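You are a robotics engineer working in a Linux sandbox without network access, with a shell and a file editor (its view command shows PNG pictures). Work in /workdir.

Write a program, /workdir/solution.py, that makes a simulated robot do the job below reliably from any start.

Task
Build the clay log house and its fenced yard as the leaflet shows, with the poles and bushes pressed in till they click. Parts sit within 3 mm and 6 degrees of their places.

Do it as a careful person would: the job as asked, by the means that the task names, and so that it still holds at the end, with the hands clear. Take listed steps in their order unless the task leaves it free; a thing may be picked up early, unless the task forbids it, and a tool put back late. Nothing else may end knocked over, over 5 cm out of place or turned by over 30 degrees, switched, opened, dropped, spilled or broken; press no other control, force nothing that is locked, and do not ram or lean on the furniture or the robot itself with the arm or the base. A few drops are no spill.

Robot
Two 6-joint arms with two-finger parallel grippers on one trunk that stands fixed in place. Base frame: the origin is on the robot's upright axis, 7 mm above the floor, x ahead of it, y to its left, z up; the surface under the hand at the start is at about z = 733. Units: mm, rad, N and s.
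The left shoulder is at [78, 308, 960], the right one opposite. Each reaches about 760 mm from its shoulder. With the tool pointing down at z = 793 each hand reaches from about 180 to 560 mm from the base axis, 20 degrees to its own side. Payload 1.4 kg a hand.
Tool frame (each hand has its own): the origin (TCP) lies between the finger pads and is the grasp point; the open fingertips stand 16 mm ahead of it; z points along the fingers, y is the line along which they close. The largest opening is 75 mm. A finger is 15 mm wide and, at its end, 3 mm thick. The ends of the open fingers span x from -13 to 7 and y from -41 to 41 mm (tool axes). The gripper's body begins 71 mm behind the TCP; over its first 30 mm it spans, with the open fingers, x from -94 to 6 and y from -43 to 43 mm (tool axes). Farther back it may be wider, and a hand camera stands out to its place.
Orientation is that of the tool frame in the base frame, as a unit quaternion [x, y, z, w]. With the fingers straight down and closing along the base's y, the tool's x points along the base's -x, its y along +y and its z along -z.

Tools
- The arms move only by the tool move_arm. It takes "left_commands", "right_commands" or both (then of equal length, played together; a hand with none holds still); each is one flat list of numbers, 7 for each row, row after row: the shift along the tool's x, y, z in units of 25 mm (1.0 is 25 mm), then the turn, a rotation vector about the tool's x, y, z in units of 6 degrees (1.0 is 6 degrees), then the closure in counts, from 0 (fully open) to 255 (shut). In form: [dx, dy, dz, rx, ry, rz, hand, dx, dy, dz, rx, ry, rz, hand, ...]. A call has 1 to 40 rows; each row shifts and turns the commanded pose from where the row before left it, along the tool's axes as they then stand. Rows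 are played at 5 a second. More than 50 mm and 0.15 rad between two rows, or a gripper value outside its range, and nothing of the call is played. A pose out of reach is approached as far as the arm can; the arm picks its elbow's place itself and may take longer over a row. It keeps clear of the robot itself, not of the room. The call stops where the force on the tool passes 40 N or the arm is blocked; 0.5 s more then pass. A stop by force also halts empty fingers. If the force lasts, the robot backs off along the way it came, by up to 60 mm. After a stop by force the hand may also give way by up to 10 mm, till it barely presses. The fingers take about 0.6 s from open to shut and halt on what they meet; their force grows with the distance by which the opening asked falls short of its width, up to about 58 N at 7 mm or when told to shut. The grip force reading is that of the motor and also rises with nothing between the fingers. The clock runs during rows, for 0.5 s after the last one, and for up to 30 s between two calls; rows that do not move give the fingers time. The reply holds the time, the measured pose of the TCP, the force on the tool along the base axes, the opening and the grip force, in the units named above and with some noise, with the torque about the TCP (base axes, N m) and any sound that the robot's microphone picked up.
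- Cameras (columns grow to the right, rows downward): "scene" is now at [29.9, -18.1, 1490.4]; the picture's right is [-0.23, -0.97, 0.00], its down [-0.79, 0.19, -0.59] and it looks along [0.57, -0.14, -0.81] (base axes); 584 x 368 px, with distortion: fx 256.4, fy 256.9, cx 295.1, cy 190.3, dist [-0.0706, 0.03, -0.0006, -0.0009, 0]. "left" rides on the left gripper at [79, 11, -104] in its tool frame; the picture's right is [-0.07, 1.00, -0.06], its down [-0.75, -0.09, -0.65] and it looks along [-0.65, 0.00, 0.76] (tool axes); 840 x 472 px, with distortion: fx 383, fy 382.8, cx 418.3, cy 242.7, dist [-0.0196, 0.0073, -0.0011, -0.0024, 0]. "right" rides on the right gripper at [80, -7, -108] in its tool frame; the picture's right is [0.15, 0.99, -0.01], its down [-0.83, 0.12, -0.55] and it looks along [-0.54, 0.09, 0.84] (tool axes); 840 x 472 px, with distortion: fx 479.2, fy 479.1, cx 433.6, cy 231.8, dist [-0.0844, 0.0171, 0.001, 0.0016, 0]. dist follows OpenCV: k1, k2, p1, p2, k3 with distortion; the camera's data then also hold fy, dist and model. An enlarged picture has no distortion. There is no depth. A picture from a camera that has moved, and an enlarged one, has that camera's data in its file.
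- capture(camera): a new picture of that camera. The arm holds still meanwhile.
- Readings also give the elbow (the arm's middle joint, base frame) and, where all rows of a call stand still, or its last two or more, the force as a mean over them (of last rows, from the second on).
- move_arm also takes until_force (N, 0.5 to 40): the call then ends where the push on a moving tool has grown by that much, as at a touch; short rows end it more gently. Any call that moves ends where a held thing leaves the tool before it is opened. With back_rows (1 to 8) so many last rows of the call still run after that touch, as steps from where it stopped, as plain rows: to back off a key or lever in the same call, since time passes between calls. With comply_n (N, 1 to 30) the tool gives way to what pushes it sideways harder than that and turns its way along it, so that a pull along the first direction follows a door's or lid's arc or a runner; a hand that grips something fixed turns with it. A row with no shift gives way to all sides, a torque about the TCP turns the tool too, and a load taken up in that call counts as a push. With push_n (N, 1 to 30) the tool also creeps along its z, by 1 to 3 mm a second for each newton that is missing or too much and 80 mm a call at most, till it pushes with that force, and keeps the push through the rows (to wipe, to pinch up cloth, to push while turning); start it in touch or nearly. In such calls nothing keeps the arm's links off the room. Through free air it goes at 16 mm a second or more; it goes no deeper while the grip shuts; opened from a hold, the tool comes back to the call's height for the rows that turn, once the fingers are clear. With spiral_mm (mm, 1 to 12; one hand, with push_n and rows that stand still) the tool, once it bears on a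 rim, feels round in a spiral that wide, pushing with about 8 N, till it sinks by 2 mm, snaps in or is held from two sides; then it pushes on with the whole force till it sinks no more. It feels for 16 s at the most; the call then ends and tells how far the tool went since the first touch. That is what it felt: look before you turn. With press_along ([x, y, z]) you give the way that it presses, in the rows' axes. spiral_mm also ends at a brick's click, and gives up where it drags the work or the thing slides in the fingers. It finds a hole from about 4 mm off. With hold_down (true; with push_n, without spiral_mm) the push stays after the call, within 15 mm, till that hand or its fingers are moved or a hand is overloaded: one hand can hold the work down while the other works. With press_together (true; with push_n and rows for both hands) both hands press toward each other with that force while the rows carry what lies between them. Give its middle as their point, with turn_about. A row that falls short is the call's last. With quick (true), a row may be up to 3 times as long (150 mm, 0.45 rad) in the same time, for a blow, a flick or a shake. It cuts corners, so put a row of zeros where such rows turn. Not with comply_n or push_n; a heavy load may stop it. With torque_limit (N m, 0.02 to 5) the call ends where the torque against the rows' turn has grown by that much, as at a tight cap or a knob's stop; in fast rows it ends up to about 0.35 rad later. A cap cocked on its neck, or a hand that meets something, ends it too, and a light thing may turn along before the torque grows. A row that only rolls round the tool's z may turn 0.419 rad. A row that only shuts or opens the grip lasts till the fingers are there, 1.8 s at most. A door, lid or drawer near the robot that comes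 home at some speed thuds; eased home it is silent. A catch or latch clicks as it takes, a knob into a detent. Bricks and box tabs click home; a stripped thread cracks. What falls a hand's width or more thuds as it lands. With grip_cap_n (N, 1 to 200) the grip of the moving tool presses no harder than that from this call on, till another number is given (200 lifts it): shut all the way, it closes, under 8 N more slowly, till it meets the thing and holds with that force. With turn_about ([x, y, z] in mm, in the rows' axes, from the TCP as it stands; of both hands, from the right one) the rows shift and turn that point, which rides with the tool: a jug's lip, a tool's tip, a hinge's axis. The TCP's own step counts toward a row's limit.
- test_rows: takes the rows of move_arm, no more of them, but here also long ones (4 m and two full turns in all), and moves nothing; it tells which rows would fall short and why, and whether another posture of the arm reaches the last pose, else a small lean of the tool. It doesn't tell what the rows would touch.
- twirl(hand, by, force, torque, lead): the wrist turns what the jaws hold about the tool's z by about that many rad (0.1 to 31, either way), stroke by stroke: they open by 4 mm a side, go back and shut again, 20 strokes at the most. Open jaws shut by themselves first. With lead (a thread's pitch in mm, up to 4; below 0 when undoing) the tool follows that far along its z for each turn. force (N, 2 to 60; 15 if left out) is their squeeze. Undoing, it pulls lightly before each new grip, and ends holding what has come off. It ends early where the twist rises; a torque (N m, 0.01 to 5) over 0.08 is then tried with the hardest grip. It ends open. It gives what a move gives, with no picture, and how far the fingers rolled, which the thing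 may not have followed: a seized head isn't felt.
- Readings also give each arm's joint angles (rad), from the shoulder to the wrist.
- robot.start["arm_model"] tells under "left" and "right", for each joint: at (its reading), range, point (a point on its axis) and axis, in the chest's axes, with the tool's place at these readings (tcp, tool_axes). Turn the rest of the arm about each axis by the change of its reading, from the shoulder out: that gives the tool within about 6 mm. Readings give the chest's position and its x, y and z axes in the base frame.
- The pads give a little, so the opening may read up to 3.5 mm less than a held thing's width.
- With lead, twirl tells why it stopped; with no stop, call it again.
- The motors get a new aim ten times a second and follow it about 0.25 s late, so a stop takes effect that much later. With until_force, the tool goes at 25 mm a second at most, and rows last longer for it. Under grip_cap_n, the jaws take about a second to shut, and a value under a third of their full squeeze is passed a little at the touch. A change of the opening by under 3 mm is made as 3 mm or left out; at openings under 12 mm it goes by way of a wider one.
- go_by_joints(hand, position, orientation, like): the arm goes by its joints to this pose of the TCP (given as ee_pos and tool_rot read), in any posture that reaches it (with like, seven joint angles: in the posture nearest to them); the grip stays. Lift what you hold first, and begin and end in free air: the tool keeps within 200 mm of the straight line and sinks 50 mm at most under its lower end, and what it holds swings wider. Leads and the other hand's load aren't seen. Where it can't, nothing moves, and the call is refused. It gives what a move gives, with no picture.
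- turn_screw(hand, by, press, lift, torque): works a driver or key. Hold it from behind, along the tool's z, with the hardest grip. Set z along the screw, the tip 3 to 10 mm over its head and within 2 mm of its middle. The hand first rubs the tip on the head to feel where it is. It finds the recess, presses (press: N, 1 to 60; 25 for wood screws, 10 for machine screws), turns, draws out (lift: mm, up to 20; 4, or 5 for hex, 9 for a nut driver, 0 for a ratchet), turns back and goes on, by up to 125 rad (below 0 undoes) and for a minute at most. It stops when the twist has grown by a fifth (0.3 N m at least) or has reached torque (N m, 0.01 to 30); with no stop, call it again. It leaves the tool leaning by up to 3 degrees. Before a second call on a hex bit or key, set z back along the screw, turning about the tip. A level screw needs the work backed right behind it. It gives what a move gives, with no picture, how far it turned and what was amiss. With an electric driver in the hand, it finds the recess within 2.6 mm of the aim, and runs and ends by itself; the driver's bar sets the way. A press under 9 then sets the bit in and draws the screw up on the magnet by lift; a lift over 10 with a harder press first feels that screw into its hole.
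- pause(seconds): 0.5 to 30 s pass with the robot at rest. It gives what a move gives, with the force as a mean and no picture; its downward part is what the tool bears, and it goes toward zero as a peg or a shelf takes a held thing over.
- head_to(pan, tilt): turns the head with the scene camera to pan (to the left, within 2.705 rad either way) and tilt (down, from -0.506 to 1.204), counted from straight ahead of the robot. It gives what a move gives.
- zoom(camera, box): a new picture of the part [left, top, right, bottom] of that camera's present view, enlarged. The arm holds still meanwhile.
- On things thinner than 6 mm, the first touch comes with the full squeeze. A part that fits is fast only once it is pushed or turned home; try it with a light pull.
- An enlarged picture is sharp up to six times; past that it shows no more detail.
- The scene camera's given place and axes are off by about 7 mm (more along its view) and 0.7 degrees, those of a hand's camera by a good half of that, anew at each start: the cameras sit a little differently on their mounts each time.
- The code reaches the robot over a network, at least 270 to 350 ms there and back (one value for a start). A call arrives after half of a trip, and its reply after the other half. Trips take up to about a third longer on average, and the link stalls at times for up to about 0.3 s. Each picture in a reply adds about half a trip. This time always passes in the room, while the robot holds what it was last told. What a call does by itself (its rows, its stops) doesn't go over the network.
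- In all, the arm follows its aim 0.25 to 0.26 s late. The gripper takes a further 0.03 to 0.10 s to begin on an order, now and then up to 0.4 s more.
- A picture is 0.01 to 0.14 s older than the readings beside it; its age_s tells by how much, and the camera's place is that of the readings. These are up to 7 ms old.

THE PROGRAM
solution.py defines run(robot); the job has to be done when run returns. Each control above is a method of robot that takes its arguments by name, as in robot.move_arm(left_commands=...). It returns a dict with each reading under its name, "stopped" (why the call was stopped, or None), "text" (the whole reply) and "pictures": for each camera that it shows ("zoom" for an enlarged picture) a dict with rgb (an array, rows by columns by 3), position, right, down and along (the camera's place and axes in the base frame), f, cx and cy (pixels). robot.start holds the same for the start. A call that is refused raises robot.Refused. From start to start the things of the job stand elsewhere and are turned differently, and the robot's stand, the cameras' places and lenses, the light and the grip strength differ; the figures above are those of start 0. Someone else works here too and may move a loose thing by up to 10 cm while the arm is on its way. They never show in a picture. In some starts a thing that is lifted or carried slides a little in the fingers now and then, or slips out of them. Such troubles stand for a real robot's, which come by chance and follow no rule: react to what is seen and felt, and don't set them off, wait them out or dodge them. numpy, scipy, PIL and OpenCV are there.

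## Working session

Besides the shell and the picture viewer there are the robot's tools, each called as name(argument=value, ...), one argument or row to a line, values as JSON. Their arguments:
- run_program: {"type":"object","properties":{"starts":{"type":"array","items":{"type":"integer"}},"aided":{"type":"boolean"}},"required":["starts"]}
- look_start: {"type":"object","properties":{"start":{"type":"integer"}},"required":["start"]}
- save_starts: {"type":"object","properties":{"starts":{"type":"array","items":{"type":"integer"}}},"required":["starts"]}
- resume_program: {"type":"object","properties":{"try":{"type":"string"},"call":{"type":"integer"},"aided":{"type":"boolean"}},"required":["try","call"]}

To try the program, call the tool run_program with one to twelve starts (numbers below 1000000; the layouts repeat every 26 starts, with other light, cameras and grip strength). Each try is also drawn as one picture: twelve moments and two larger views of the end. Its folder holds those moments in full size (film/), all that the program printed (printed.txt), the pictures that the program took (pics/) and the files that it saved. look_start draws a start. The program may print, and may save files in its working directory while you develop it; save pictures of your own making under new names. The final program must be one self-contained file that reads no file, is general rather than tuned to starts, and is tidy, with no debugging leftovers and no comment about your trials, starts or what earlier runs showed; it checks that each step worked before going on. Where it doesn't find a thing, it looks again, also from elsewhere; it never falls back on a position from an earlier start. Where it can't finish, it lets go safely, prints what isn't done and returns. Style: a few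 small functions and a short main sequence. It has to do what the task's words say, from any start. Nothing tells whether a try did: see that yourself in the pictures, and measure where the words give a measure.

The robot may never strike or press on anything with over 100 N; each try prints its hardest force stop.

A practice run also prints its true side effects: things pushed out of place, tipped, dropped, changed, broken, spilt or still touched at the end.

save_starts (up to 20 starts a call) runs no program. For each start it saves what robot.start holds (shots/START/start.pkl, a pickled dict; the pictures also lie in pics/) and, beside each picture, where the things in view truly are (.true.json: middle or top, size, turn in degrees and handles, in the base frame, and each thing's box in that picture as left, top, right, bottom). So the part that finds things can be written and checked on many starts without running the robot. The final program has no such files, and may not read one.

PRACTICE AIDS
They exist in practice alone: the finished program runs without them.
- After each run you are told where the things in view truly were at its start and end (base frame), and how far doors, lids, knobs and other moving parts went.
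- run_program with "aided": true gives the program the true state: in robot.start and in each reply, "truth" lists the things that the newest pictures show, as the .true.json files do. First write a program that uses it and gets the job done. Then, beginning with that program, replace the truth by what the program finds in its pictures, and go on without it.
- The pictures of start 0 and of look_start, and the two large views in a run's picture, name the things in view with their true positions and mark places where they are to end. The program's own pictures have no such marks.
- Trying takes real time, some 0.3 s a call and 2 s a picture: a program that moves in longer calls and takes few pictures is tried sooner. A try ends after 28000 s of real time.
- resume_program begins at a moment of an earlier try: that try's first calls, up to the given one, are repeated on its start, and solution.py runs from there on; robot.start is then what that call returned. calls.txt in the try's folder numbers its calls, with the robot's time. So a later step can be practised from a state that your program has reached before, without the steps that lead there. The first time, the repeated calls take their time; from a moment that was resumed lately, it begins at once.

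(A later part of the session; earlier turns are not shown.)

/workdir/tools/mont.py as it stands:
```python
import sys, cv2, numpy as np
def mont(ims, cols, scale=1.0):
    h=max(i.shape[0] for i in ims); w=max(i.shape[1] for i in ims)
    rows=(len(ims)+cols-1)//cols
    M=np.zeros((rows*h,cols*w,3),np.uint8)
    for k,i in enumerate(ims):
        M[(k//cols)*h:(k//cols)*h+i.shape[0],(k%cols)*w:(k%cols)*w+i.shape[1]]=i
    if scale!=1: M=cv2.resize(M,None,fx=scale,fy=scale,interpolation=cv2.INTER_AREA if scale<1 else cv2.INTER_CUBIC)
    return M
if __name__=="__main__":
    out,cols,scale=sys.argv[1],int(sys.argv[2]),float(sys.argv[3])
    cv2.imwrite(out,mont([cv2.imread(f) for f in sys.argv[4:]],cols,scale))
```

```bash
cd /workdir; cat $(ls -d runs/* | tail -1)/printed.txt
```

```text
/workdir/runs/006_start12
start 0.0 [266.5, 451.8, 972.5] [0.92 0.92 0.23] [-0.4, -0.8, 0.0] [-0.534, 0.084, 0.0, 1.77, 1.293, 1.592, -0.531] 75.0 None
zero 0.9 [266.3, 452.0, 972.5] [0.92 0.92 0.23] [0.7, 0.3, -0.2] [-0.534, 0.084, 0.0, 1.77, 1.293, 1.593, -0.529] 75.0 None
zero 2.0 [266.3, 451.9, 972.5] [0.92 0.92 0.23] [0.1, 0.1, 0.1] [-0.534, 0.084, 0.0, 1.77, 1.293, 1.593, -0.529] 75.0 None
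zero 3.1 [266.3, 451.9, 972.5] [0.92 0.92 0.23] [0.4, -0.3, -1.0] [-0.534, 0.084, 0.0, 1.77, 1.293, 1.593, -0.529] 75.0 None
0.5733981132507324 time_s: 3.1
left_ee_pos: [266.3, 451.9, 972.5]
left_tool_rot: [-0.002, 1.0, 0.008, -0.008]
left_wrist_force: [0.4, -0.3, -1.0]
left_mean force: [0.2, 0.01, -0.29]
left_torque: [-0.01, -0.02, 0.01]
left_grip_width: 75.0
left_gripper_force: 0.1
left_joint angles: [-0.534, 0.084, 0.0, 1.77, 1.293, 1.593, -0.529]
left_elbow: [95.9, 320.9, 1222.8]
right_ee_pos: [257.4, -471.0, 972.3]
right_tool_rot: [0.002, 1.0, 0.001, 0.002]
right_wrist_force: [-0.1, 0.0, -0.8]
right_mean force: [0.05, 0.17, 0.24]
right_torque: [-0.01, 0.01, -0.02]
right_grip_width: 75.0
right_gripper_force: 0.1
right_joint angles: [-0.618, 0.089, 0.0, 1.763, 1.288, 1.567, -0.614]
right_elbow: [95.0, -324.9, 1223.1]
left joints allow a turn about the tool's z of: [1.571, -2.793]
chest position: [-0.0, -0.2, 960.1]
chest axes: [[1.0, 0.0, 0.0], [0.0, 1.0, 0.0], [0.0, 0.0, 1.0]]
head pan, tilt: [0.127, 0.92] dict_keys(['stopped', 'text', 'time_s', 'left_ee_pos', 'left_tool_rot', 'left_wrist_force', 'left_mean force', 'left_torque', 'left_grip_width', 'left_gripper_force', 'left_joint angles', 'left_elbow', 'right_ee_pos', 'right_tool_rot', 'right_wrist_force', 'right_mean force', 'right_torque', 'right_grip_width', 'right_gripper_force', 'right_joint angles', 'right_elbow', "left joints allow a turn about the tool's z of", 'chest position', 'chest axes', 'head pan, tilt', 'pictures']) dict_keys([])
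joints 4.9 [328.2, 61.5, 862.7] [ 0.   -0.34 -0.34] [-3.6, 4.4, -0.7] [0.654, 0.532, 0.0, 1.62, 0.986, 1.574, 0.648] 75.0 None
1.1500566005706787 time_s: 4.9
left_ee_pos: [328.2, 61.5, 862.7]
left_tool_rot: [0.003, 1.0, 0.0, 0.003]
left_wrist_force: [-3.6, 4.4, -0.7]
left_torque: [0.01, -0.03, -0.08]
left_grip_width: 75.0
left_gripper_force: 0.0
left_joint angles: [0.654, 0.532, 0.0, 1.62, 0.986, 1.574, 0.648]
left_elbow: [182.0, 205.9, 1186.9]
right_ee_pos: [257.4, -471.0, 972.3]
right_tool_rot: [0.002, 1.0, 0.001, 0.002]
right_wrist_force: [0.0, 0.2, -0.7]
right_torque: [0.01, -0.01, 0.01]
right_grip_width: 75.0
right_gripper_force: 0.1
right_joint angles: [-0.618, 0.089, 0.0, 1.763, 1.288, 1.567, -0.614]
right_elbow: [95.0, -324.9, 1223.1]
chest position: [-0.0, -0.3, 960.1]
chest axes: [[1.0, -0.0001, 0.0], [0.0001, 1.0, 0.0], [0.0, 0.0, 1.0]]
head pan, tilt: [0.127, 0.92]
zero 6.1 [328.2, 61.2, 862.6] [-0.11 -0.34 -0.46] [-2.9, 2.3, -0.7] [0.654, 0.534, 0.0, 1.618, 0.984, 1.573, 0.648] 75.0 None
zero 7.2 [328.2, 61.2, 862.6] [-0.11 -0.34 -0.46] [-2.8, 1.3, -0.2] [0.654, 0.534, 0.0, 1.618, 0.984, 1.573, 0.648] 75.0 None
ax0 1 8.3 [328.4, 61.2, 862.7] [-0.11 -0.34 -0.46] [-0.9, 0.2, 0.0] [0.654, 0.534, 0.0, 1.618, 0.984, 1.573, 0.648] 75.0 None
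ax0 1 9.4 [328.2, 61.0, 862.8] [-0.11 -0.34 -0.46] [-0.6, -0.1, 1.2] [0.654, 0.532, 0.0, 1.618, 0.984, 1.573, 0.648] 75.0 None
ax0 1 10.4 [327.9, 60.4, 862.6] [-0.11 -0.34 -0.46] [-0.9, 0.2, 1.0] [0.656, 0.532, 0.0, 1.618, 0.984, 1.573, 0.649] 75.0 None
ax0 1 11.5 [326.8, 60.6, 861.9] [ 0.   -0.23 -0.34] [-1.0, 0.9, 0.9] [0.658, 0.534, 0.0, 1.621, 0.984, 1.573, 0.651] 75.0 None
ax0 1 12.6 [326.3, 61.3, 861.4] [ 0.11 -0.11 -0.34] [1.3, -1.9, 0.9] [0.658, 0.532, 0.0, 1.625, 0.983, 1.573, 0.651] 75.0 None
ax0 1 13.8 [325.8, 61.0, 861.3] [ 0.11 -0.11 -0.34] [1.3, -1.2, 0.8] [0.66, 0.532, 0.0, 1.625, 0.983, 1.573, 0.654] 75.0 None
ax0 -1 14.9 [326.5, 61.5, 861.4] [ 0.11 -0.11 -0.23] [2.9, -2.2, 0.4] [0.656, 0.532, 0.0, 1.625, 0.983, 1.573, 0.653] 75.0 None
ax0 -1 16.0 [326.1, 61.5, 861.2] [ 0.11 -0.11 -0.23] [-0.4, 0.5, -0.9] [0.658, 0.532, 0.0, 1.625, 0.984, 1.573, 0.653] 75.0 None
ax0 -1 17.1 [326.2, 62.0, 861.4] [ 0.11 -0.11 -0.23] [-0.1, 0.6, -0.3] [0.656, 0.534, 0.0, 1.625, 0.984, 1.573, 0.653] 75.0 None
ax0 -1 18.1 [326.5, 62.3, 861.0] [ 0.23  0.   -0.11] [-4.6, 2.2, -0.6] [0.654, 0.534, 0.0, 1.625, 0.984, 1.573, 0.653] 75.0 None
ax0 -1 19.2 [326.4, 62.0, 861.1] [ 0.11 -0.11 -0.11] [-1.3, 0.8, -0.2] [0.654, 0.534, 0.0, 1.625, 0.984, 1.573, 0.653] 75.0 None
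ax0 -1 20.3 [327.8, 61.0, 861.8] [ 0.   -0.23 -0.11] [-1.6, 1.7, -0.6] [0.654, 0.534, 0.0, 1.62, 0.984, 1.573, 0.653] 75.0 None
ax0 -1 21.4 [328.1, 61.2, 861.8] [ 0.   -0.34 -0.11] [-3.0, 2.1, 0.2] [0.654, 0.534, 0.0, 1.62, 0.984, 1.573, 0.653] 75.0 None
ax0 -1 22.5 [329.5, 60.4, 861.8] [-0.11 -0.46 -0.11] [-2.9, 2.2, 0.3] [0.654, 0.539, 0.0, 1.613, 0.984, 1.573, 0.653] 75.0 None
ax0 -1 23.6 [331.0, 59.7, 861.7] [-0.23 -0.46  0.  ] [-2.7, 1.9, 0.1] [0.653, 0.543, 0.0, 1.607, 0.984, 1.573, 0.653] 75.0 None
ax0 -1 24.6 [332.7, 59.9, 861.8] [-0.23 -0.46  0.11] [-3.0, 1.8, -0.6] [0.649, 0.545, 0.0, 1.602, 0.984, 1.573, 0.653] 75.0 None
ax0 1 25.8 [332.6, 59.6, 861.9] [-0.34 -0.57  0.11] [-1.5, 1.3, 0.7] [0.651, 0.545, 0.0, 1.602, 0.984, 1.573, 0.653] 75.0 None
ax0 1 26.9 [332.6, 59.6, 861.9] [-0.34 -0.57  0.11] [-1.7, 1.9, -1.2] [0.651, 0.545, 0.0, 1.602, 0.984, 1.573, 0.653] 75.0 None
ax0 1 28.0 [331.8, 58.9, 862.0] [-0.34 -0.57  0.  ] [1.9, 0.1, 0.2] [0.653, 0.545, 0.0, 1.602, 0.984, 1.573, 0.653] 75.0 None
ax0 1 29.1 [332.2, 59.1, 861.9] [-0.34 -0.57  0.  ] [-0.3, -0.8, 0.2] [0.653, 0.545, 0.0, 1.602, 0.984, 1.573, 0.653] 75.0 None
ax1 1 30.2 [332.5, 59.3, 862.0] [-0.34 -0.57  0.11] [1.6, -1.8, 1.2] [0.651, 0.545, 0.0, 1.602, 0.983, 1.573, 0.653] 75.0 None
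ax1 1 31.3 [332.0, 60.2, 861.4] [-0.23 -0.46  0.11] [2.1, -1.0, 0.3] [0.651, 0.545, 0.0, 1.606, 0.983, 1.573, 0.653] 75.0 None
ax1 1 32.4 [330.8, 61.2, 860.5] [ 0.   -0.34  0.11] [2.4, -1.7, 0.1] [0.649, 0.545, 0.0, 1.611, 0.984, 1.573, 0.653] 75.0 None
ax1 1 33.5 [331.0, 62.2, 860.2] [ 0.   -0.23  0.23] [2.5, -2.9, 0.3] [0.648, 0.543, 0.0, 1.613, 0.983, 1.573, 0.651] 75.0 None
ax1 1 34.5 [330.0, 63.1, 859.2] [0.23 0.   0.34] [2.5, -3.2, 0.4] [0.646, 0.545, 0.0, 1.616, 0.983, 1.573, 0.651] 75.0 None
ax1 1 35.6 [329.2, 65.0, 858.2] [0.46 0.23 0.34] [-0.5, -0.6, 0.6] [0.644, 0.545, 0.0, 1.621, 0.983, 1.573, 0.649] 75.0 None
ax1 -1 36.7 [329.1, 65.2, 858.3] [0.46 0.34 0.34] [1.0, -1.5, -0.5] [0.644, 0.545, 0.0, 1.621, 0.984, 1.573, 0.649] 75.0 None
ax1 -1 37.8 [328.9, 65.0, 858.3] [0.46 0.34 0.34] [0.3, 0.0, -0.2] [0.646, 0.545, 0.0, 1.621, 0.984, 1.573, 0.651] 75.0 None
ax1 -1 38.9 [328.5, 64.3, 858.2] [0.46 0.34 0.23] [0.2, -0.1, -0.6] [0.646, 0.545, 0.0, 1.621, 0.984, 1.573, 0.651] 75.0 None
ax1 -1 40.0 [328.1, 63.9, 858.1] [0.46 0.34 0.23] [-0.3, 0.4, 0.3] [0.648, 0.545, 0.0, 1.621, 0.984, 1.573, 0.651] 75.0 None
ax1 -1 41.1 [328.0, 63.9, 858.1] [0.46 0.34 0.23] [-0.8, 1.8, -1.1] [0.648, 0.545, 0.0, 1.621, 0.984, 1.573, 0.651] 75.0 None
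ax1 -1 42.2 [328.1, 63.1, 858.5] [0.46 0.23 0.11] [-1.0, 1.7, -1.4] [0.649, 0.545, 0.0, 1.62, 0.984, 1.573, 0.651] 75.0 None
ax1 -1 43.3 [329.1, 62.4, 859.0] [0.23 0.11 0.11] [-2.9, 3.3, -0.4] [0.651, 0.545, 0.0, 1.616, 0.984, 1.573, 0.651] 75.0 None
ax1 -1 44.4 [328.9, 61.8, 859.8] [0.23 0.   0.  ] [-0.6, 1.8, -1.1] [0.651, 0.545, 0.0, 1.613, 0.986, 1.573, 0.653] 75.0 None
ax1 -1 45.5 [330.7, 59.5, 860.7] [-0.11 -0.34 -0.11] [-1.5, 0.7, 0.1] [0.654, 0.545, 0.0, 1.607, 0.983, 1.573, 0.653] 75.0 None
ax1 -1 46.6 [330.3, 59.5, 860.8] [-0.11 -0.34 -0.11] [-1.1, 1.6, -0.6] [0.654, 0.545, 0.0, 1.607, 0.984, 1.573, 0.653] 75.0 None
ax1 1 47.6 [330.6, 59.6, 860.9] [-0.11 -0.34 -0.11] [-1.9, 1.6, -0.9] [0.654, 0.545, 0.0, 1.607, 0.984, 1.573, 0.653] 75.0 None
ax1 1 48.7 [330.7, 59.6, 860.9] [-0.11 -0.34 -0.11] [-0.2, 0.7, 0.5] [0.654, 0.545, 0.0, 1.607, 0.983, 1.573, 0.653] 75.0 None
ax1 1 49.8 [330.6, 59.7, 860.9] [-0.11 -0.34 -0.11] [-0.6, 0.4, -0.2] [0.654, 0.545, 0.0, 1.607, 0.984, 1.573, 0.653] 75.0 None
ax1 1 50.9 [331.0, 60.0, 861.1] [-0.11 -0.34  0.  ] [0.5, -0.3, 0.0] [0.653, 0.545, 0.0, 1.607, 0.984, 1.573, 0.653] 75.0 None
ax2 1 52.0 [331.1, 60.0, 861.0] [-0.11 -0.34  0.  ] [-0.2, 0.3, 0.7] [0.651, 0.545, 0.0, 1.607, 0.983, 1.573, 0.653] 75.0 None
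ax2 1 53.1 [331.3, 60.0, 860.8] [-0.11 -0.34  0.  ] [-0.2, -1.0, -0.7] [0.651, 0.545, 0.0, 1.607, 0.983, 1.573, 0.653] 75.0 None
ax2 1 54.2 [331.4, 59.9, 860.8] [-0.23 -0.34  0.  ] [-0.2, -0.2, 0.8] [0.651, 0.545, 0.0, 1.607, 0.981, 1.573, 0.653] 75.0 None
ax2 1 55.3 [331.7, 59.9, 860.5] [-0.23 -0.46  0.  ] [0.3, 0.4, 1.1] [0.651, 0.545, 0.0, 1.607, 0.981, 1.573, 0.653] 75.0 None
ax2 1 56.4 [331.7, 59.9, 860.5] [-0.23 -0.46  0.  ] [0.6, 0.6, 0.6] [0.651, 0.545, 0.0, 1.607, 0.981, 1.573, 0.653] 75.0 None
ax2 1 57.5 [331.4, 59.8, 859.6] [-0.23 -0.46  0.  ] [0.9, 0.0, 0.6] [0.651, 0.545, 0.0, 1.611, 0.976, 1.573, 0.653] 75.0 None
ax2 -1 58.6 [331.3, 59.8, 859.7] [-0.23 -0.46  0.  ] [0.5, 0.1, 1.7] [0.651, 0.545, 0.0, 1.611, 0.976, 1.573, 0.653] 75.0 None
ax2 -1 59.6 [331.2, 59.8, 859.9] [-0.23 -0.46  0.  ] [0.8, -0.4, 1.0] [0.651, 0.545, 0.0, 1.611, 0.977, 1.573, 0.653] 75.0 None
ax2 -1 60.8 [331.4, 60.2, 859.9] [-0.23 -0.46  0.11] [1.5, -0.5, 0.5] [0.651, 0.545, 0.0, 1.611, 0.977, 1.573, 0.653] 75.0 None
ax2 -1 61.9 [331.2, 59.9, 860.1] [-0.23 -0.46  0.  ] [2.1, -1.1, 0.6] [0.651, 0.545, 0.0, 1.611, 0.977, 1.573, 0.653] 75.0 None
ax2 -1 62.9 [331.1, 59.9, 860.1] [-0.23 -0.34  0.  ] [0.6, 0.5, 0.5] [0.653, 0.545, 0.0, 1.611, 0.979, 1.573, 0.653] 75.0 None
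ax2 -1 64.0 [331.0, 60.1, 860.1] [-0.11 -0.34  0.  ] [-0.6, 0.7, 0.3] [0.653, 0.545, 0.0, 1.611, 0.979, 1.573, 0.653] 75.0 None
ax2 -1 65.1 [331.1, 60.3, 860.2] [-0.11 -0.34  0.  ] [-1.1, 1.4, 0.2] [0.651, 0.545, 0.0, 1.611, 0.981, 1.573, 0.653] 75.0 None
ax2 -1 66.2 [330.7, 60.4, 860.2] [-0.11 -0.34  0.  ] [-1.8, 0.6, -1.3] [0.651, 0.545, 0.0, 1.611, 0.981, 1.573, 0.653] 75.0 None
ax2 -1 67.3 [330.4, 60.6, 860.3] [ 0.   -0.34  0.  ] [0.0, -0.2, -1.1] [0.651, 0.545, 0.0, 1.611, 0.983, 1.573, 0.653] 75.0 None
ax2 -1 68.4 [330.4, 60.6, 860.3] [ 0.   -0.34  0.  ] [-0.3, -0.3, -0.6] [0.651, 0.545, 0.0, 1.611, 0.983, 1.573, 0.653] 75.0 None
ax2 1 69.5 [330.4, 60.6, 860.3] [ 0.   -0.34  0.  ] [0.6, 0.1, -0.7] [0.651, 0.545, 0.0, 1.611, 0.983, 1.573, 0.653] 75.0 None
ax2 1 70.5 [330.5, 60.5, 860.1] [ 0.   -0.34  0.  ] [-1.6, 0.9, 0.1] [0.651, 0.545, 0.0, 1.611, 0.983, 1.573, 0.653] 75.0 None
ax2 1 71.7 [330.7, 60.7, 860.1] [ 0.   -0.34  0.11] [-2.1, 1.3, -0.8] [0.651, 0.545, 0.0, 1.611, 0.983, 1.573, 0.653] 75.0 None
ax2 1 72.8 [330.8, 60.4, 860.1] [-0.11 -0.34  0.  ] [0.0, 1.0, -1.2] [0.651, 0.545, 0.0, 1.611, 0.981, 1.573, 0.653] 75.0 None
long 81.6 [331.4, 62.0, 861.1] [-0.46 -0.92 -0.11] [-1.9, 2.4, -0.9] [0.648, 0.532, 0.0, 1.625, 0.969, 1.573, 0.646] 75.0 None
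5.703576326370239
pause 84.5 [331.3, 62.2, 861.5] [-0.34 -0.8  -0.11] [-2.9, 1.5, 0.5] [0.648, 0.532, 0.0, 1.623, 0.97, 1.573, 0.646] 75.0 None
1.728557825088501 time_s: 84.5
left_ee_pos: [331.3, 62.2, 861.5]
left_tool_rot: [0.001, 1.0, -0.003, 0.007]
left_wrist_force: [-2.9, 1.5, 0.5]
left_mean force: [-2.48, 2.17, -0.33]
left_torque: [-0.04, -0.06, -0.04]
left_grip_width: 75.0
left_gripper_force: 0.1
left_joint angles: [0.648, 0.532, 0.0, 1.623, 0.97, 1.573, 0.646]
left_elbow: [183.0, 207.1, 1187.9]
right_ee_pos: [257.4, -471.0, 972.3]
right_tool_rot: [0.002, 1.0, 0.001, 0.002]
right_wrist_force: [0.0, 0.4, -0.6]
right_mean force: [-0.06, -0.11, -0.03]
right_torque: [0.0, 0.02, 0.02]
right_grip_width: 75.0
right_gripper_force: 0.1
right_joint angles: [-0.618, 0.089, 0.0, 1.763, 1.288, 1.567, -0.614]
right_elbow: [95.0, -324.9, 1223.1]
chest position: [-0.0, -0.2, 960.1]
chest axes: [[1.0, 0.0, 0.0], [0.0, 1.0, 0.0], [0.0, 0.0, 1.0]]
head pan, tilt: [0.127, 0.92]
0.8481273651123047 taken
0.856987476348877 2.36 times; it has an f, cx and cy of its own (475, 840, 3)
0.8665986061096191 0.95 times; it has an f, cx and cy of its own (475, 840, 3)
0.8827900886535645 1.57 times; it has an f, cx and cy of its own (475, 840, 3)
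0.9609596729278564 dict_keys([])
{'stopped': None, 'text': 'left hand would fall short: row 1 (row 1: joint 4 at its end (1 is at the shoulder); short by 356.0 mm and 0.0 rad; no clear posture reaches the last pose from here)', 'left hand would fall short': 'row 1 (row 1: joint 4 at its end (1 is at the shoulder); short by 356.0 mm and 0.0 rad; no clear posture reaches the last pose from here)', 'pictures': {}}
```

```bash
cd /workdir; ls runs/006_start12/pics; python3 tools/mont.py v/a.png 2 1 $(ls runs/006_start12/pics/*.png | grep -v 000_); cat runs/006_start12/pics/*zoom.json
```

```text
000_left.json
000_left.png
000_right.json
000_right.png
000_scene.json
000_scene.png
083_left.json
083_left.png
084_zoom.json
084_zoom.png
085_zoom.json
085_zoom.png
086_zoom.json
086_zoom.png
{"position": [241.9, 71.0, 968.1], "right": [0.1085, 0.991, -0.0784], "down": [0.7678, -0.0335, 0.6398], "along": [0.6314, -0.1297, -0.7646], "f": 970.7, "cx": 434.6, "cy": 316.7, "age_s": 0.035}{"position": [241.9, 71.0, 968.1], "right": [0.1085, 0.991, -0.0784], "down": [0.7678, -0.0335, 0.6398], "along": [0.6314, -0.1297, -0.7646], "f": 390.9, "cx": 427.7, "cy": 234.3, "age_s": 0.029}{"position": [241.9, 71.0, 968.2], "right": [0.1085, 0.991, -0.0784], "down": [0.7678, -0.0335, 0.6398], "along": [0.6314, -0.1297, -0.7646], "f": 646.2, "cx": 540.3, "cy": 210.8, "age_s": 0.046}
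```

View /workdir/v/a.png

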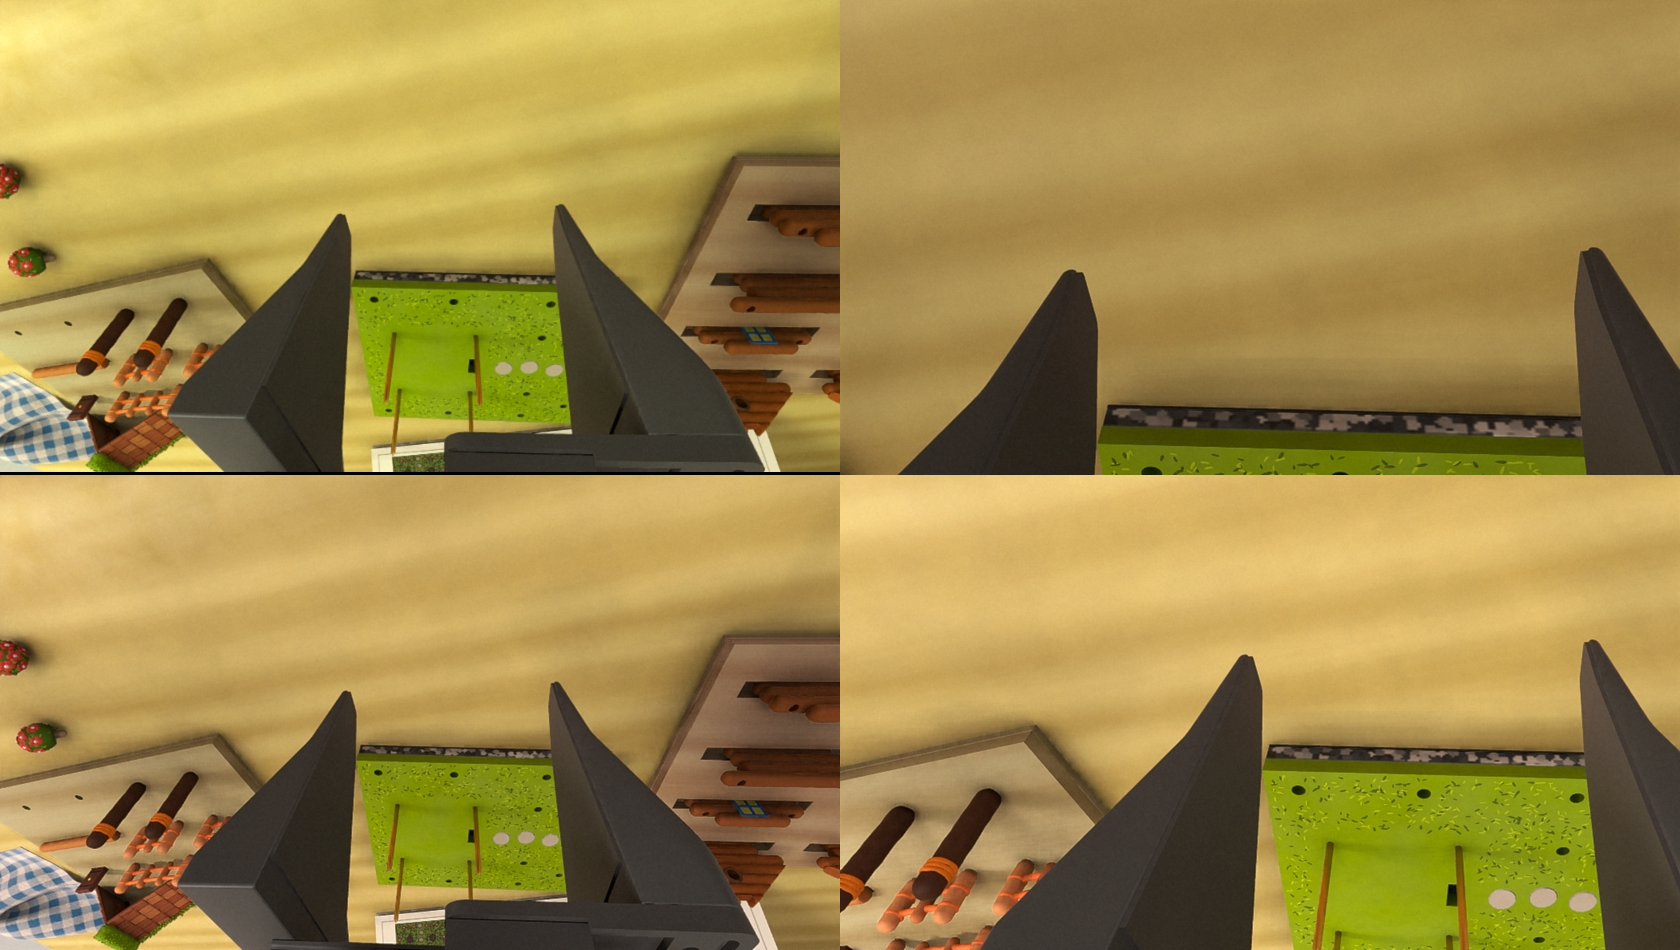

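```bash
cd /workdir; mkdir -p dev; cat > dev/base.py <<'EOF'
import numpy as np, time, pickle, json
from scipy.spatial.transform import Rotation as Rot
np.set_printoptions(precision=2, suppress=True, linewidth=200)
def pose(R=None,p=(0,0,0)):
    T=np.eye(4); T[:3,3]=p
    if R is not None: T[:3,:3]=R
    return T
def rot(ax,deg): return Rot.from_euler(ax,deg,degrees=True).as_matrix()
DOWN=np.diag([-1.,1,-1])
def tool(yaw,tilt=0,side=0): return rot('z',yaw)@rot('x',side)@rot('y',-tilt)@DOWN
LOG=[]
class Arm:
    def __init__(s,robot,name):
        s.robot,s.name=robot,name; s.grip=0; s.read(robot.start); s.cmd=s.T.copy()
    def read(s,r):
        s.r=r; n=s.name
        s.T=pose(Rot.from_quat(r[n+'_tool_rot']).as_matrix(),r[n+'_ee_pos']); s.q=np.array(r[n+'_joint angles']); s.F=np.array(r.get(n+'_mean force',r[n+'_wrist_force'])); s.w=r[n+'_grip_width']
        return r
    def joints(s,T):
        r=s.robot.go_by_joints(hand=s.name,position=[float(x) for x in T[:3,3]],orientation=[float(x) for x in Rot.from_matrix(T[:3,:3]).as_quat()]); s.cmd=T.copy(); return s.read(r)
    def rows(s,Ts,**kw):
        out=[]; c=s.cmd
        for T in Ts:
            D=np.linalg.inv(c)@T; c=T
            out+=[float(x) for x in D[:3,3]/25]+[float(x) for x in np.degrees(Rot.from_matrix(D[:3,:3]).as_rotvec())/6]+[s.grip]
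        r=s.robot.move_arm(**{s.name+'_commands':out},**kw); s.cmd=c.copy(); return s.read(r)
    def line(s,T,step=30,**kw):
        rv=Rot.from_matrix(s.cmd[:3,:3].T@T[:3,:3]).as_rotvec(); d=T[:3,3]-s.cmd[:3,3]
        n=int(max(1,np.ceil(np.linalg.norm(d)/step),np.ceil(np.linalg.norm(rv)/0.14)))
        return s.rows([pose(s.cmd[:3,:3]@Rot.from_rotvec(rv*k/n).as_matrix(),s.cmd[:3,3]+d*k/n) for k in range(1,n+1)],**kw)
    def by(s,d,**kw):
        T=s.cmd.copy(); T[:3,3]+=d; return s.line(T,**kw)
    def hand(s,g,**kw):
        s.grip=g; return s.rows([s.cmd],**kw)
    def show(s,tag):
        print(tag,s.r['time_s'],s.T[:3,3],'err',s.T[:3,3]-s.cmd[:3,3],np.degrees(Rot.from_matrix(s.T[:3,:3]@s.cmd[:3,:3].T).as_rotvec()),'F',s.F,'w',s.w,s.r['stopped'] or '')
    def snap(s,box=(0,0,840,472),tag=''):
        r=s.robot.zoom(camera=s.name,box=[float(b) for b in box]); p=r['pictures']['zoom']
        LOG.append(dict(tag=tag,cam=s.name,pic=p,T=s.T.copy(),q=s.q.copy(),cmd=s.cmd.copy(),w=s.w,truth=r.get('truth'))); return p
def save(robot):
    pickle.dump(dict(log=LOG,start=dict(robot.start)),open('log.pkl','wb'))
EOF
cat > dev/e1.py <<'EOF'
def run(robot):
    R=Arm(robot,'right'); L=Arm(robot,'left')
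    R.hand(255); R.show('shut')
    R.joints(pose(tool(0,0),[350,-70,800])); R.show('a')
    R.line(pose(tool(0,0),[350,-70,757]),step=10); R.show('b'); R.snap()
    for i in range(6):
        r=R.by([10,0,0],step=4); R.show('push'); print([t for t in r['truth'] if 'lawn' in t['name']])
        if r['stopped']: break
    R.snap()
    R.by([-30,0,40])
    R.joints(pose(tool(0,0),[320,-370,800]))
    R.line(pose(tool(0,0),[320,-370,755]),step=10); R.show('b'); R.snap()
    for i in range(6):
        r=R.by([10,0,0],step=4); R.show('push')
        if r['stopped']: break
    R.snap()
    print([(t['name'],t['centre'],t['size']) for t in LOG[-1]['truth']])
    R.by([-30,0,60]); R.snap()
    save(robot)
EOF
cat dev/base.py dev/e1.py > solution.py
```

```text
(no output)
```

run_program(
  starts=[0],
  aided=true,
)

```text
start 0: the program ran to its end; ended at 30 s after 24 calls; force stops 0; side effects: none; picture: runs/007_start0/film.png
truly, at the start (base frame, mm): log house lawn middle [484.0, -78.0, 772.0], turned -102.0 degrees; lower side wall middle [561.0, -435.0, 756.0], turned -91.0 degrees; lower side wall middle [446.0, -298.0, 756.0], turned -91.0 degrees; doorway wall middle [464.0, 363.0, 751.0], turned 7.0 degrees; plain end wall middle [504.0, -299.0, 756.0], turned -91.0 degrees; window wall middle [445.0, -434.0, 752.0], turned -91.0 degrees; window wall middle [562.0, -299.0, 752.0], turned -91.0 degrees; log gable middle [387.0, -433.0, 770.0], turned -89.0 degrees; log gable middle [388.0, -297.0, 770.0], turned 89.0 degrees; plank door middle [520.0, 302.0, 755.0], turned -93.0 degrees; ridge beam middle [212.0, -451.0, 738.0], turned -20.0 degrees; roof half middle [451.0, 119.0, 778.0], turned -102.0 degrees; roof half middle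 [468.0, 266.0, 778.0], turned -97.0 degrees; long fence middle [511.0, 109.0, 759.0], turned -93.0 degrees; long fence middle [516.0, 214.0, 759.0], turned -93.0 degrees; short fence middle [565.0, 89.0, 759.0], turned -93.0 degrees
truly, at the end (base frame, mm): log house lawn middle [484.0, -78.0, 772.0], turned -102.0 degrees; lower side wall middle [594.0, -482.0, 756.0], turned -91.0 degrees; lower side wall middle [479.0, -344.0, 756.0], turned -91.0 degrees; doorway wall middle [464.0, 363.0, 751.0], turned 7.0 degrees; plain end wall middle [537.0, -344.0, 756.0], turned -91.0 degrees; window wall middle [477.0, -495.0, 752.0], turned -91.0 degrees; window wall middle [594.0, -348.0, 752.0], turned -91.0 degrees; log gable middle [419.0, -491.0, 770.0], turned -91.0 degrees; log gable middle [428.0, -367.0, 770.0], turned 89.0 degrees; plank door middle [520.0, 302.0, 755.0], turned -93.0 degrees; ridge beam middle [212.0, -451.0, 738.0], turned -20.0 degrees; roof half middle [451.0, 119.0, 778.0], turned -102.0 degrees; roof half middle [468.0, 266.0, 778.0], turned -97.0 degrees; long fence middle [511.0, 109.0, 759.0], turned -93.0 degrees; long fence middle [516.0, 214.0, 759.0], turned -93.0 degrees; short fence middle [565.0, 89.0, 759.0], turned -93.0 degrees
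ze': [190.0, 200.0, 78.0], 'yaw': -102.0, 'tilt': 0, 'foot_top_z': [733.0, 811.0]}]
push 10.9 [373.  -67.3 760.6] err [-17.    2.7   3.6] [-0.11  2.52  0.34] F [-8.9 -2.1  1.3] w 0.0 
[{'name': 'log house lawn', 'centre': [484.0, -78.0, 772.0], 'size': [190.0, 200.0, 78.0], 'yaw': -102.0, 'tilt': 0, 'foot_top_z': [733.0, 811.0]}]
push 12.3 [373.9 -67.6 761.2] err [-26.1   2.4   4.2] [-0.46  4.36  0.57] F [-7.4  0.5  1.6] w 0.0 
[{'name': 'log house lawn', 'centre': [484.0, -78.0, 772.0], 'size': [190.0, 200.0, 78.0], 'yaw': -102.0, 'tilt': 0, 'foot_top_z': [733.0, 811.0]}]
push 13.7 [375.9 -68.5 762.1] err [-34.1   1.5   5.1] [-0.57  5.96  0.57] F [-7.9 -1.1  0.8] w 0.0 
[{'name': 'log house lawn', 'centre': [484.0, -78.0, 772.0], 'size': [190.0, 200.0, 78.0], 'yaw': -102.0, 'tilt': 0, 'foot_top_z': [733.0, 811.0]}]
b 18.7 [ 324.  -367.5  767.5] err [ 4.   2.5 12.5] [ 0.92 -0.92 -0.23] F [-2.1  1.5 11.1] w 0.0 
push 20.6 [ 326.8 -366.4  761.2] err [-3.2  3.6  6.2] [1.26 0.34 0.  ] F [-3.5  1.1  6.1] w 0.0 
push 22.1 [ 326.3 -365.5  762.7] err [-13.7   4.5   7.7] [1.72 1.95 0.11] F [-6.2  0.   5.9] w 0.0 
push 23.5 [ 335.2 -366.3  763.3] err [-14.8   3.7   8.3] [1.72 2.29 0.  ] F [-4.6  1.2  5.3] w 0.0 
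push 24.9 [ 347.2 -366.8  762.7] err [-12.8   3.2   7.7] [1.49 1.72 0.  ] F [-5.7  0.4  7.4] w 0.0 
push 26.4 [ 358.8 -367.8  763. ] err [-11.2   2.2   8. ] [1.26 1.6  0.  ] F [-3.8 -0.6  5. ] w 0.0 
push 27.8 [ 370.2 -368.4  762.8] err [-9.8  1.6  7.8] [ 1.15  1.15 -0.23] F [-5.7 -0.1  5.3] w 0.0 
[('log house lawn', [484.0, -78.0, 772.0], [190.0, 200.0, 78.0]), ('lower side wall', [594.0, -482.0, 756.0], [86.0, 11.0, 36.0]), ('lower side wall', [479.0, -344.0, 756.0], [86.0, 11.0, 36.0]), ('doorway wall', [464.0, 363.0, 751.0], [104.0, 11.0, 36.0]), ('plain end wall', [537.0, -344.0, 756.0], [104.0, 11.0, 36.0]), ('window wall', [477.0, -495.0, 752.0], [86.0, 11.0, 27.0]), ('window wall', [594.0, -348.0, 752.0], [86.0, 11.0, 27.0]), ('log gable', [419.0, -491.0, 770.0], [104.0, 11.0, 63.0]), ('log gable', [428.0, -367.0, 771.0], [104.0, 11.0, 63.0]), ('plank door', [520.0, 302.0, 755.0], [20.0, 6.0, 34.0]), ('ridge beam', [212.0, -451.0, 738.0], [95.0, 10.0, 10.0]), ('roof half', [451.0, 119.0, 778.0], [126.0, 50.0, 63.0]), ('roof half', [468.0, 266.0, 778.0], [126.0, 50.0, 63.0]), ('long fence', [511.0, 109.0, 759.0], [82.0, 10.0, 39.0]), ('long fence', [516.0, 214.0, 759.0], [82.0, 10.0, 39.0]), ('short fence', [565.0, 89.0, 759.0], [48.0, 10.0, 39.0])]
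```

```bash
cd /workdir; grep -v "^\[" runs/007_start0/printed.txt | head -12; python3 tools/mont.py v/a.png 2 0.8 $(ls runs/007_start0/pics/*.png | grep -v 000_) runs/007_start0/film/11*
```

```text
shut 1.5 [ 327.2 -221.2  967.6] err [ 0.1 -0.2  0. ] [ 0.   -0.11 -0.12] F [ 0.15 -0.15  0.16] w 0.0 
a 2.9 [347.2 -70.9 801.7] err [-2.8 -0.9  1.7] [0.34 0.34 0.34] F [-3.1 -3.2  0.2] w 0.0 
b 4.7 [351.6 -66.9 763.6] err [1.6 3.1 6.6] [ 1.03 -0.34  0.34] F [-1.   0.3  1.7] w 0.0 
push 6.5 [357.2 -66.2 761. ] err [-2.8  3.8  4. ] [ 1.03 -0.34  0.  ] F [-3.3 -1.7  1.2] w 0.0 
push 8.0 [368.8 -67.  760.7] err [-1.2  3.   3.7] [ 1.03 -0.34 -0.11] F [-3.6 -2.1  0.3] w 0.0 
push 9.4 [372.  -66.7 760.7] err [-8.   3.3  3.7] [0.23 0.8  0.23] F [-6.2 -1.3  1.6] w 0.0 
push 10.9 [373.  -67.3 760.6] err [-17.    2.7   3.6] [-0.11  2.52  0.34] F [-8.9 -2.1  1.3] w 0.0 
push 12.3 [373.9 -67.6 761.2] err [-26.1   2.4   4.2] [-0.46  4.36  0.57] F [-7.4  0.5  1.6] w 0.0 
push 13.7 [375.9 -68.5 762.1] err [-34.1   1.5   5.1] [-0.57  5.96  0.57] F [-7.9 -1.1  0.8] w 0.0 
b 18.7 [ 324.  -367.5  767.5] err [ 4.   2.5 12.5] [ 0.92 -0.92 -0.23] F [-2.1  1.5 11.1] w 0.0 
push 20.6 [ 326.8 -366.4  761.2] err [-3.2  3.6  6.2] [1.26 0.34 0.  ] F [-3.5  1.1  6.1] w 0.0 
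push 22.1 [ 326.3 -365.5  762.7] err [-13.7   4.5   7.7] [1.72 1.95 0.11] F [-6.2  0.   5.9] w 0.0 
```

View /workdir/v/a.png

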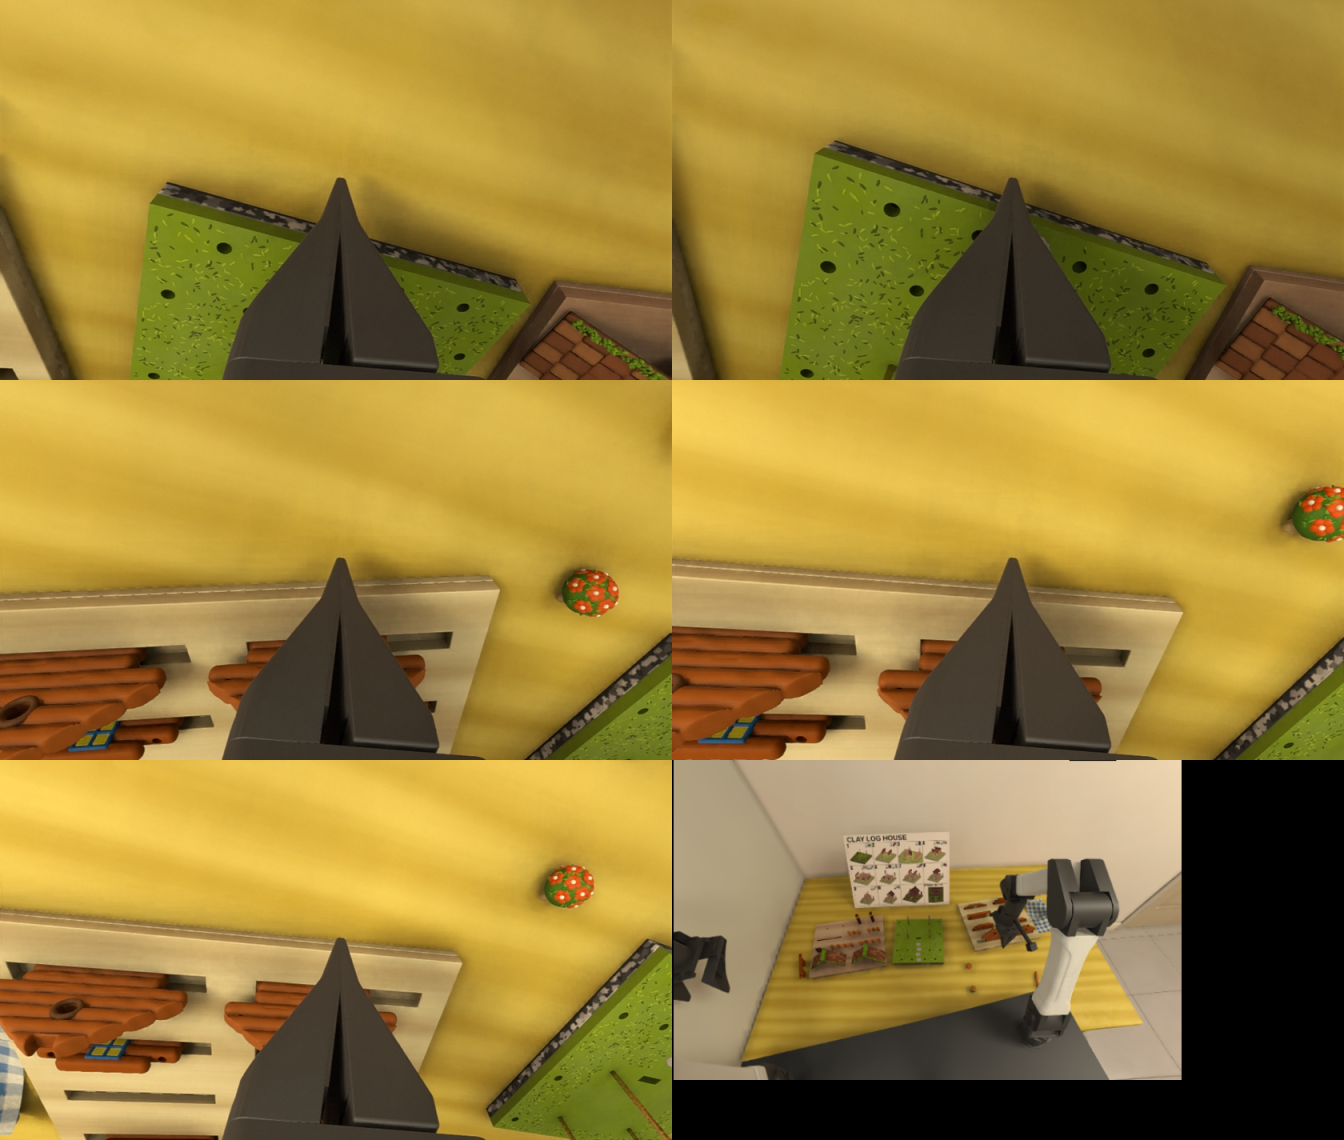

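```bash
cd /workdir; cat > dev/e2.py <<'EOF'
def run(robot):
    R=Arm(robot,'right'); L=Arm(robot,'left')
    R.hand(255); R.show('shut')
    R.joints(pose(tool(0,55),[350,-70,800])); R.show('a')
    R.line(pose(tool(0,55),[350,-70,752]),step=10); R.show('b'); R.snap()
    for i in range(9):
        r=R.by([8,0,0],step=4); R.show('push'); print(R.q, R.r['right_torque'],[(t['centre'],t['yaw']) for t in r['truth'] if 'lawn' in t['name']])
        if r['stopped'] or R.F[0]<-28: break
    R.snap()
    R.by([-80,0,40])
    save(robot)
EOF
cat dev/base.py dev/e2.py > solution.py
```

```text
(no output)
```

run_program(
  starts=[0],
  aided=true,
)

```text
start 0: the program ran to its end; ended at 11 s after 9 calls; force stops 1, the hardest at 40 N; side effects: none; picture: runs/008_start0/film.png
truly, at the start (base frame, mm): log house lawn middle [484.0, -78.0, 772.0], turned -102.0 degrees; lower side wall middle [561.0, -435.0, 756.0], turned -91.0 degrees; lower side wall middle [446.0, -298.0, 756.0], turned -91.0 degrees; doorway wall middle [464.0, 363.0, 751.0], turned 7.0 degrees; plain end wall middle [504.0, -299.0, 756.0], turned -91.0 degrees; window wall middle [445.0, -434.0, 752.0], turned -91.0 degrees; window wall middle [562.0, -299.0, 752.0], turned -91.0 degrees; log gable middle [387.0, -433.0, 770.0], turned -89.0 degrees; log gable middle [388.0, -297.0, 770.0], turned 89.0 degrees; plank door middle [520.0, 302.0, 755.0], turned -93.0 degrees; ridge beam middle [212.0, -451.0, 738.0], turned -20.0 degrees; roof half middle [451.0, 119.0, 778.0], turned -102.0 degrees; roof half middle [468.0, 266.0, 778.0], turned -97.0 degrees; long fence middle [511.0, 109.0, 759.0], turned -93.0 degrees; long fence middle [516.0, 214.0, 759.0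], turned -93.0 degrees; short fence middle [565.0, 89.0, 759.0], turned -93.0 degrees
truly, at the end (base frame, mm): log house lawn middle [484.0, -78.0, 772.0], turned -102.0 degrees; lower side wall middle [561.0, -435.0, 756.0], turned -91.0 degrees; lower side wall middle [446.0, -298.0, 756.0], turned -91.0 degrees; doorway wall middle [464.0, 363.0, 751.0], turned 7.0 degrees; plain end wall middle [504.0, -299.0, 756.0], turned -91.0 degrees; window wall middle [562.0, -299.0, 752.0], turned -91.0 degrees; log gable middle [388.0, -297.0, 770.0], turned 89.0 degrees; plank door middle [520.0, 302.0, 755.0], turned -93.0 degrees; roof half middle [451.0, 119.0, 778.0], turned -102.0 degrees; roof half middle [468.0, 266.0, 778.0], turned -97.0 degrees; long fence middle [511.0, 109.0, 759.0], turned -93.0 degrees; long fence middle [516.0, 214.0, 759.0], turned -93.0 degrees; short fence middle [565.0, 89.0, 759.0], turned -93.0 degrees; short fence middle [568.0, 166.0, 759.0], turned -93.0 degrees; corner pole middle [619.0, 89.0, 773.0], turned -19.0 degrees; corner pole middle [621.0, 144.0, 773.0], turned -10.0 degrees
shut 1.3 [ 327.3 -221.4  967.6] err [ 0.2 -0.4  0. ] [ 0.   -0.11 -0.12] F [ 0.14 -0.16  0.17] w 0.0 
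a 2.9 [352.5 -66.4 804.7] err [2.5 3.6 4.7] [ 0.51 -0.13  0.01] F [1.2 0.1 2.4] w 0.0 
b 4.7 [350.6 -68.8 756.1] err [0.6 1.2 4.1] [ 0.2  -0.03  0.11] F [-4.  -0.3  6.7] w 0.0 
push 6.4 [351.8 -70.1 756.3] err [-6.2 -0.1  4.3] [-0.26 -0.03  0.25] F [-5.8 -1.5  6.5] w 0.0 
[ 0.9   0.57  0.    2.48 -0.64  2.27  0.62] [-0.02, 0.03, -0.05] [([484.0, -78.0, 772.0], -102.0)]
push 7.6 [354.3 -70.1 755.8] err [-11.7  -0.1   3.8] [-1.09  0.08  1.11] F [-10.7  -2.7  10.5] w 0.0 
[ 0.9   0.58  0.    2.48 -0.64  2.26  0.6 ] [-0.01, 0.05, 0.0] [([484.0, -78.0, 772.0], -102.0)]
push 9.0 [356.8 -71.3 757.3] err [-17.2  -1.3   5.3] [-2.32 -0.08  0.99] F [-1.4  0.6  0.8] w 0.0 stopped in row 2 (right hand): the force on the tool passed its limit at 40 N (the readings are from after the stop); the commanded pose is now the measured one
[ 0.9   0.57  0.    2.47 -0.62  2.27  0.58] [-0.07, 0.0, -0.04] [([484.0, -78.0, 772.0], -102.0)]
```

```bash
cd /workdir; cat > dev/e2.py <<'EOF'
def run(robot):
    R=Arm(robot,'right'); L=Arm(robot,'left')
    R.hand(255); R.show('shut')
    R.joints(pose(tool(0,35),[360,-70,800])); R.show('a')
    R.line(pose(tool(0,35),[360,-70,753]),step=10); R.show('b'); R.snap()
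    for i in range(12):
        r=R.by([8,0,0],step=4); R.show('push'); print(R.q, R.r['right_torque'],[(t['centre'],t['yaw']) for t in r['truth'] if 'lawn' in t['name']])
        if r['stopped'] or R.F[0]<-22: break
    R.snap()
    R.by([-100,0,40])
    save(robot)
EOF
cat dev/base.py dev/e2.py > solution.py
```

```text
(no output)
```

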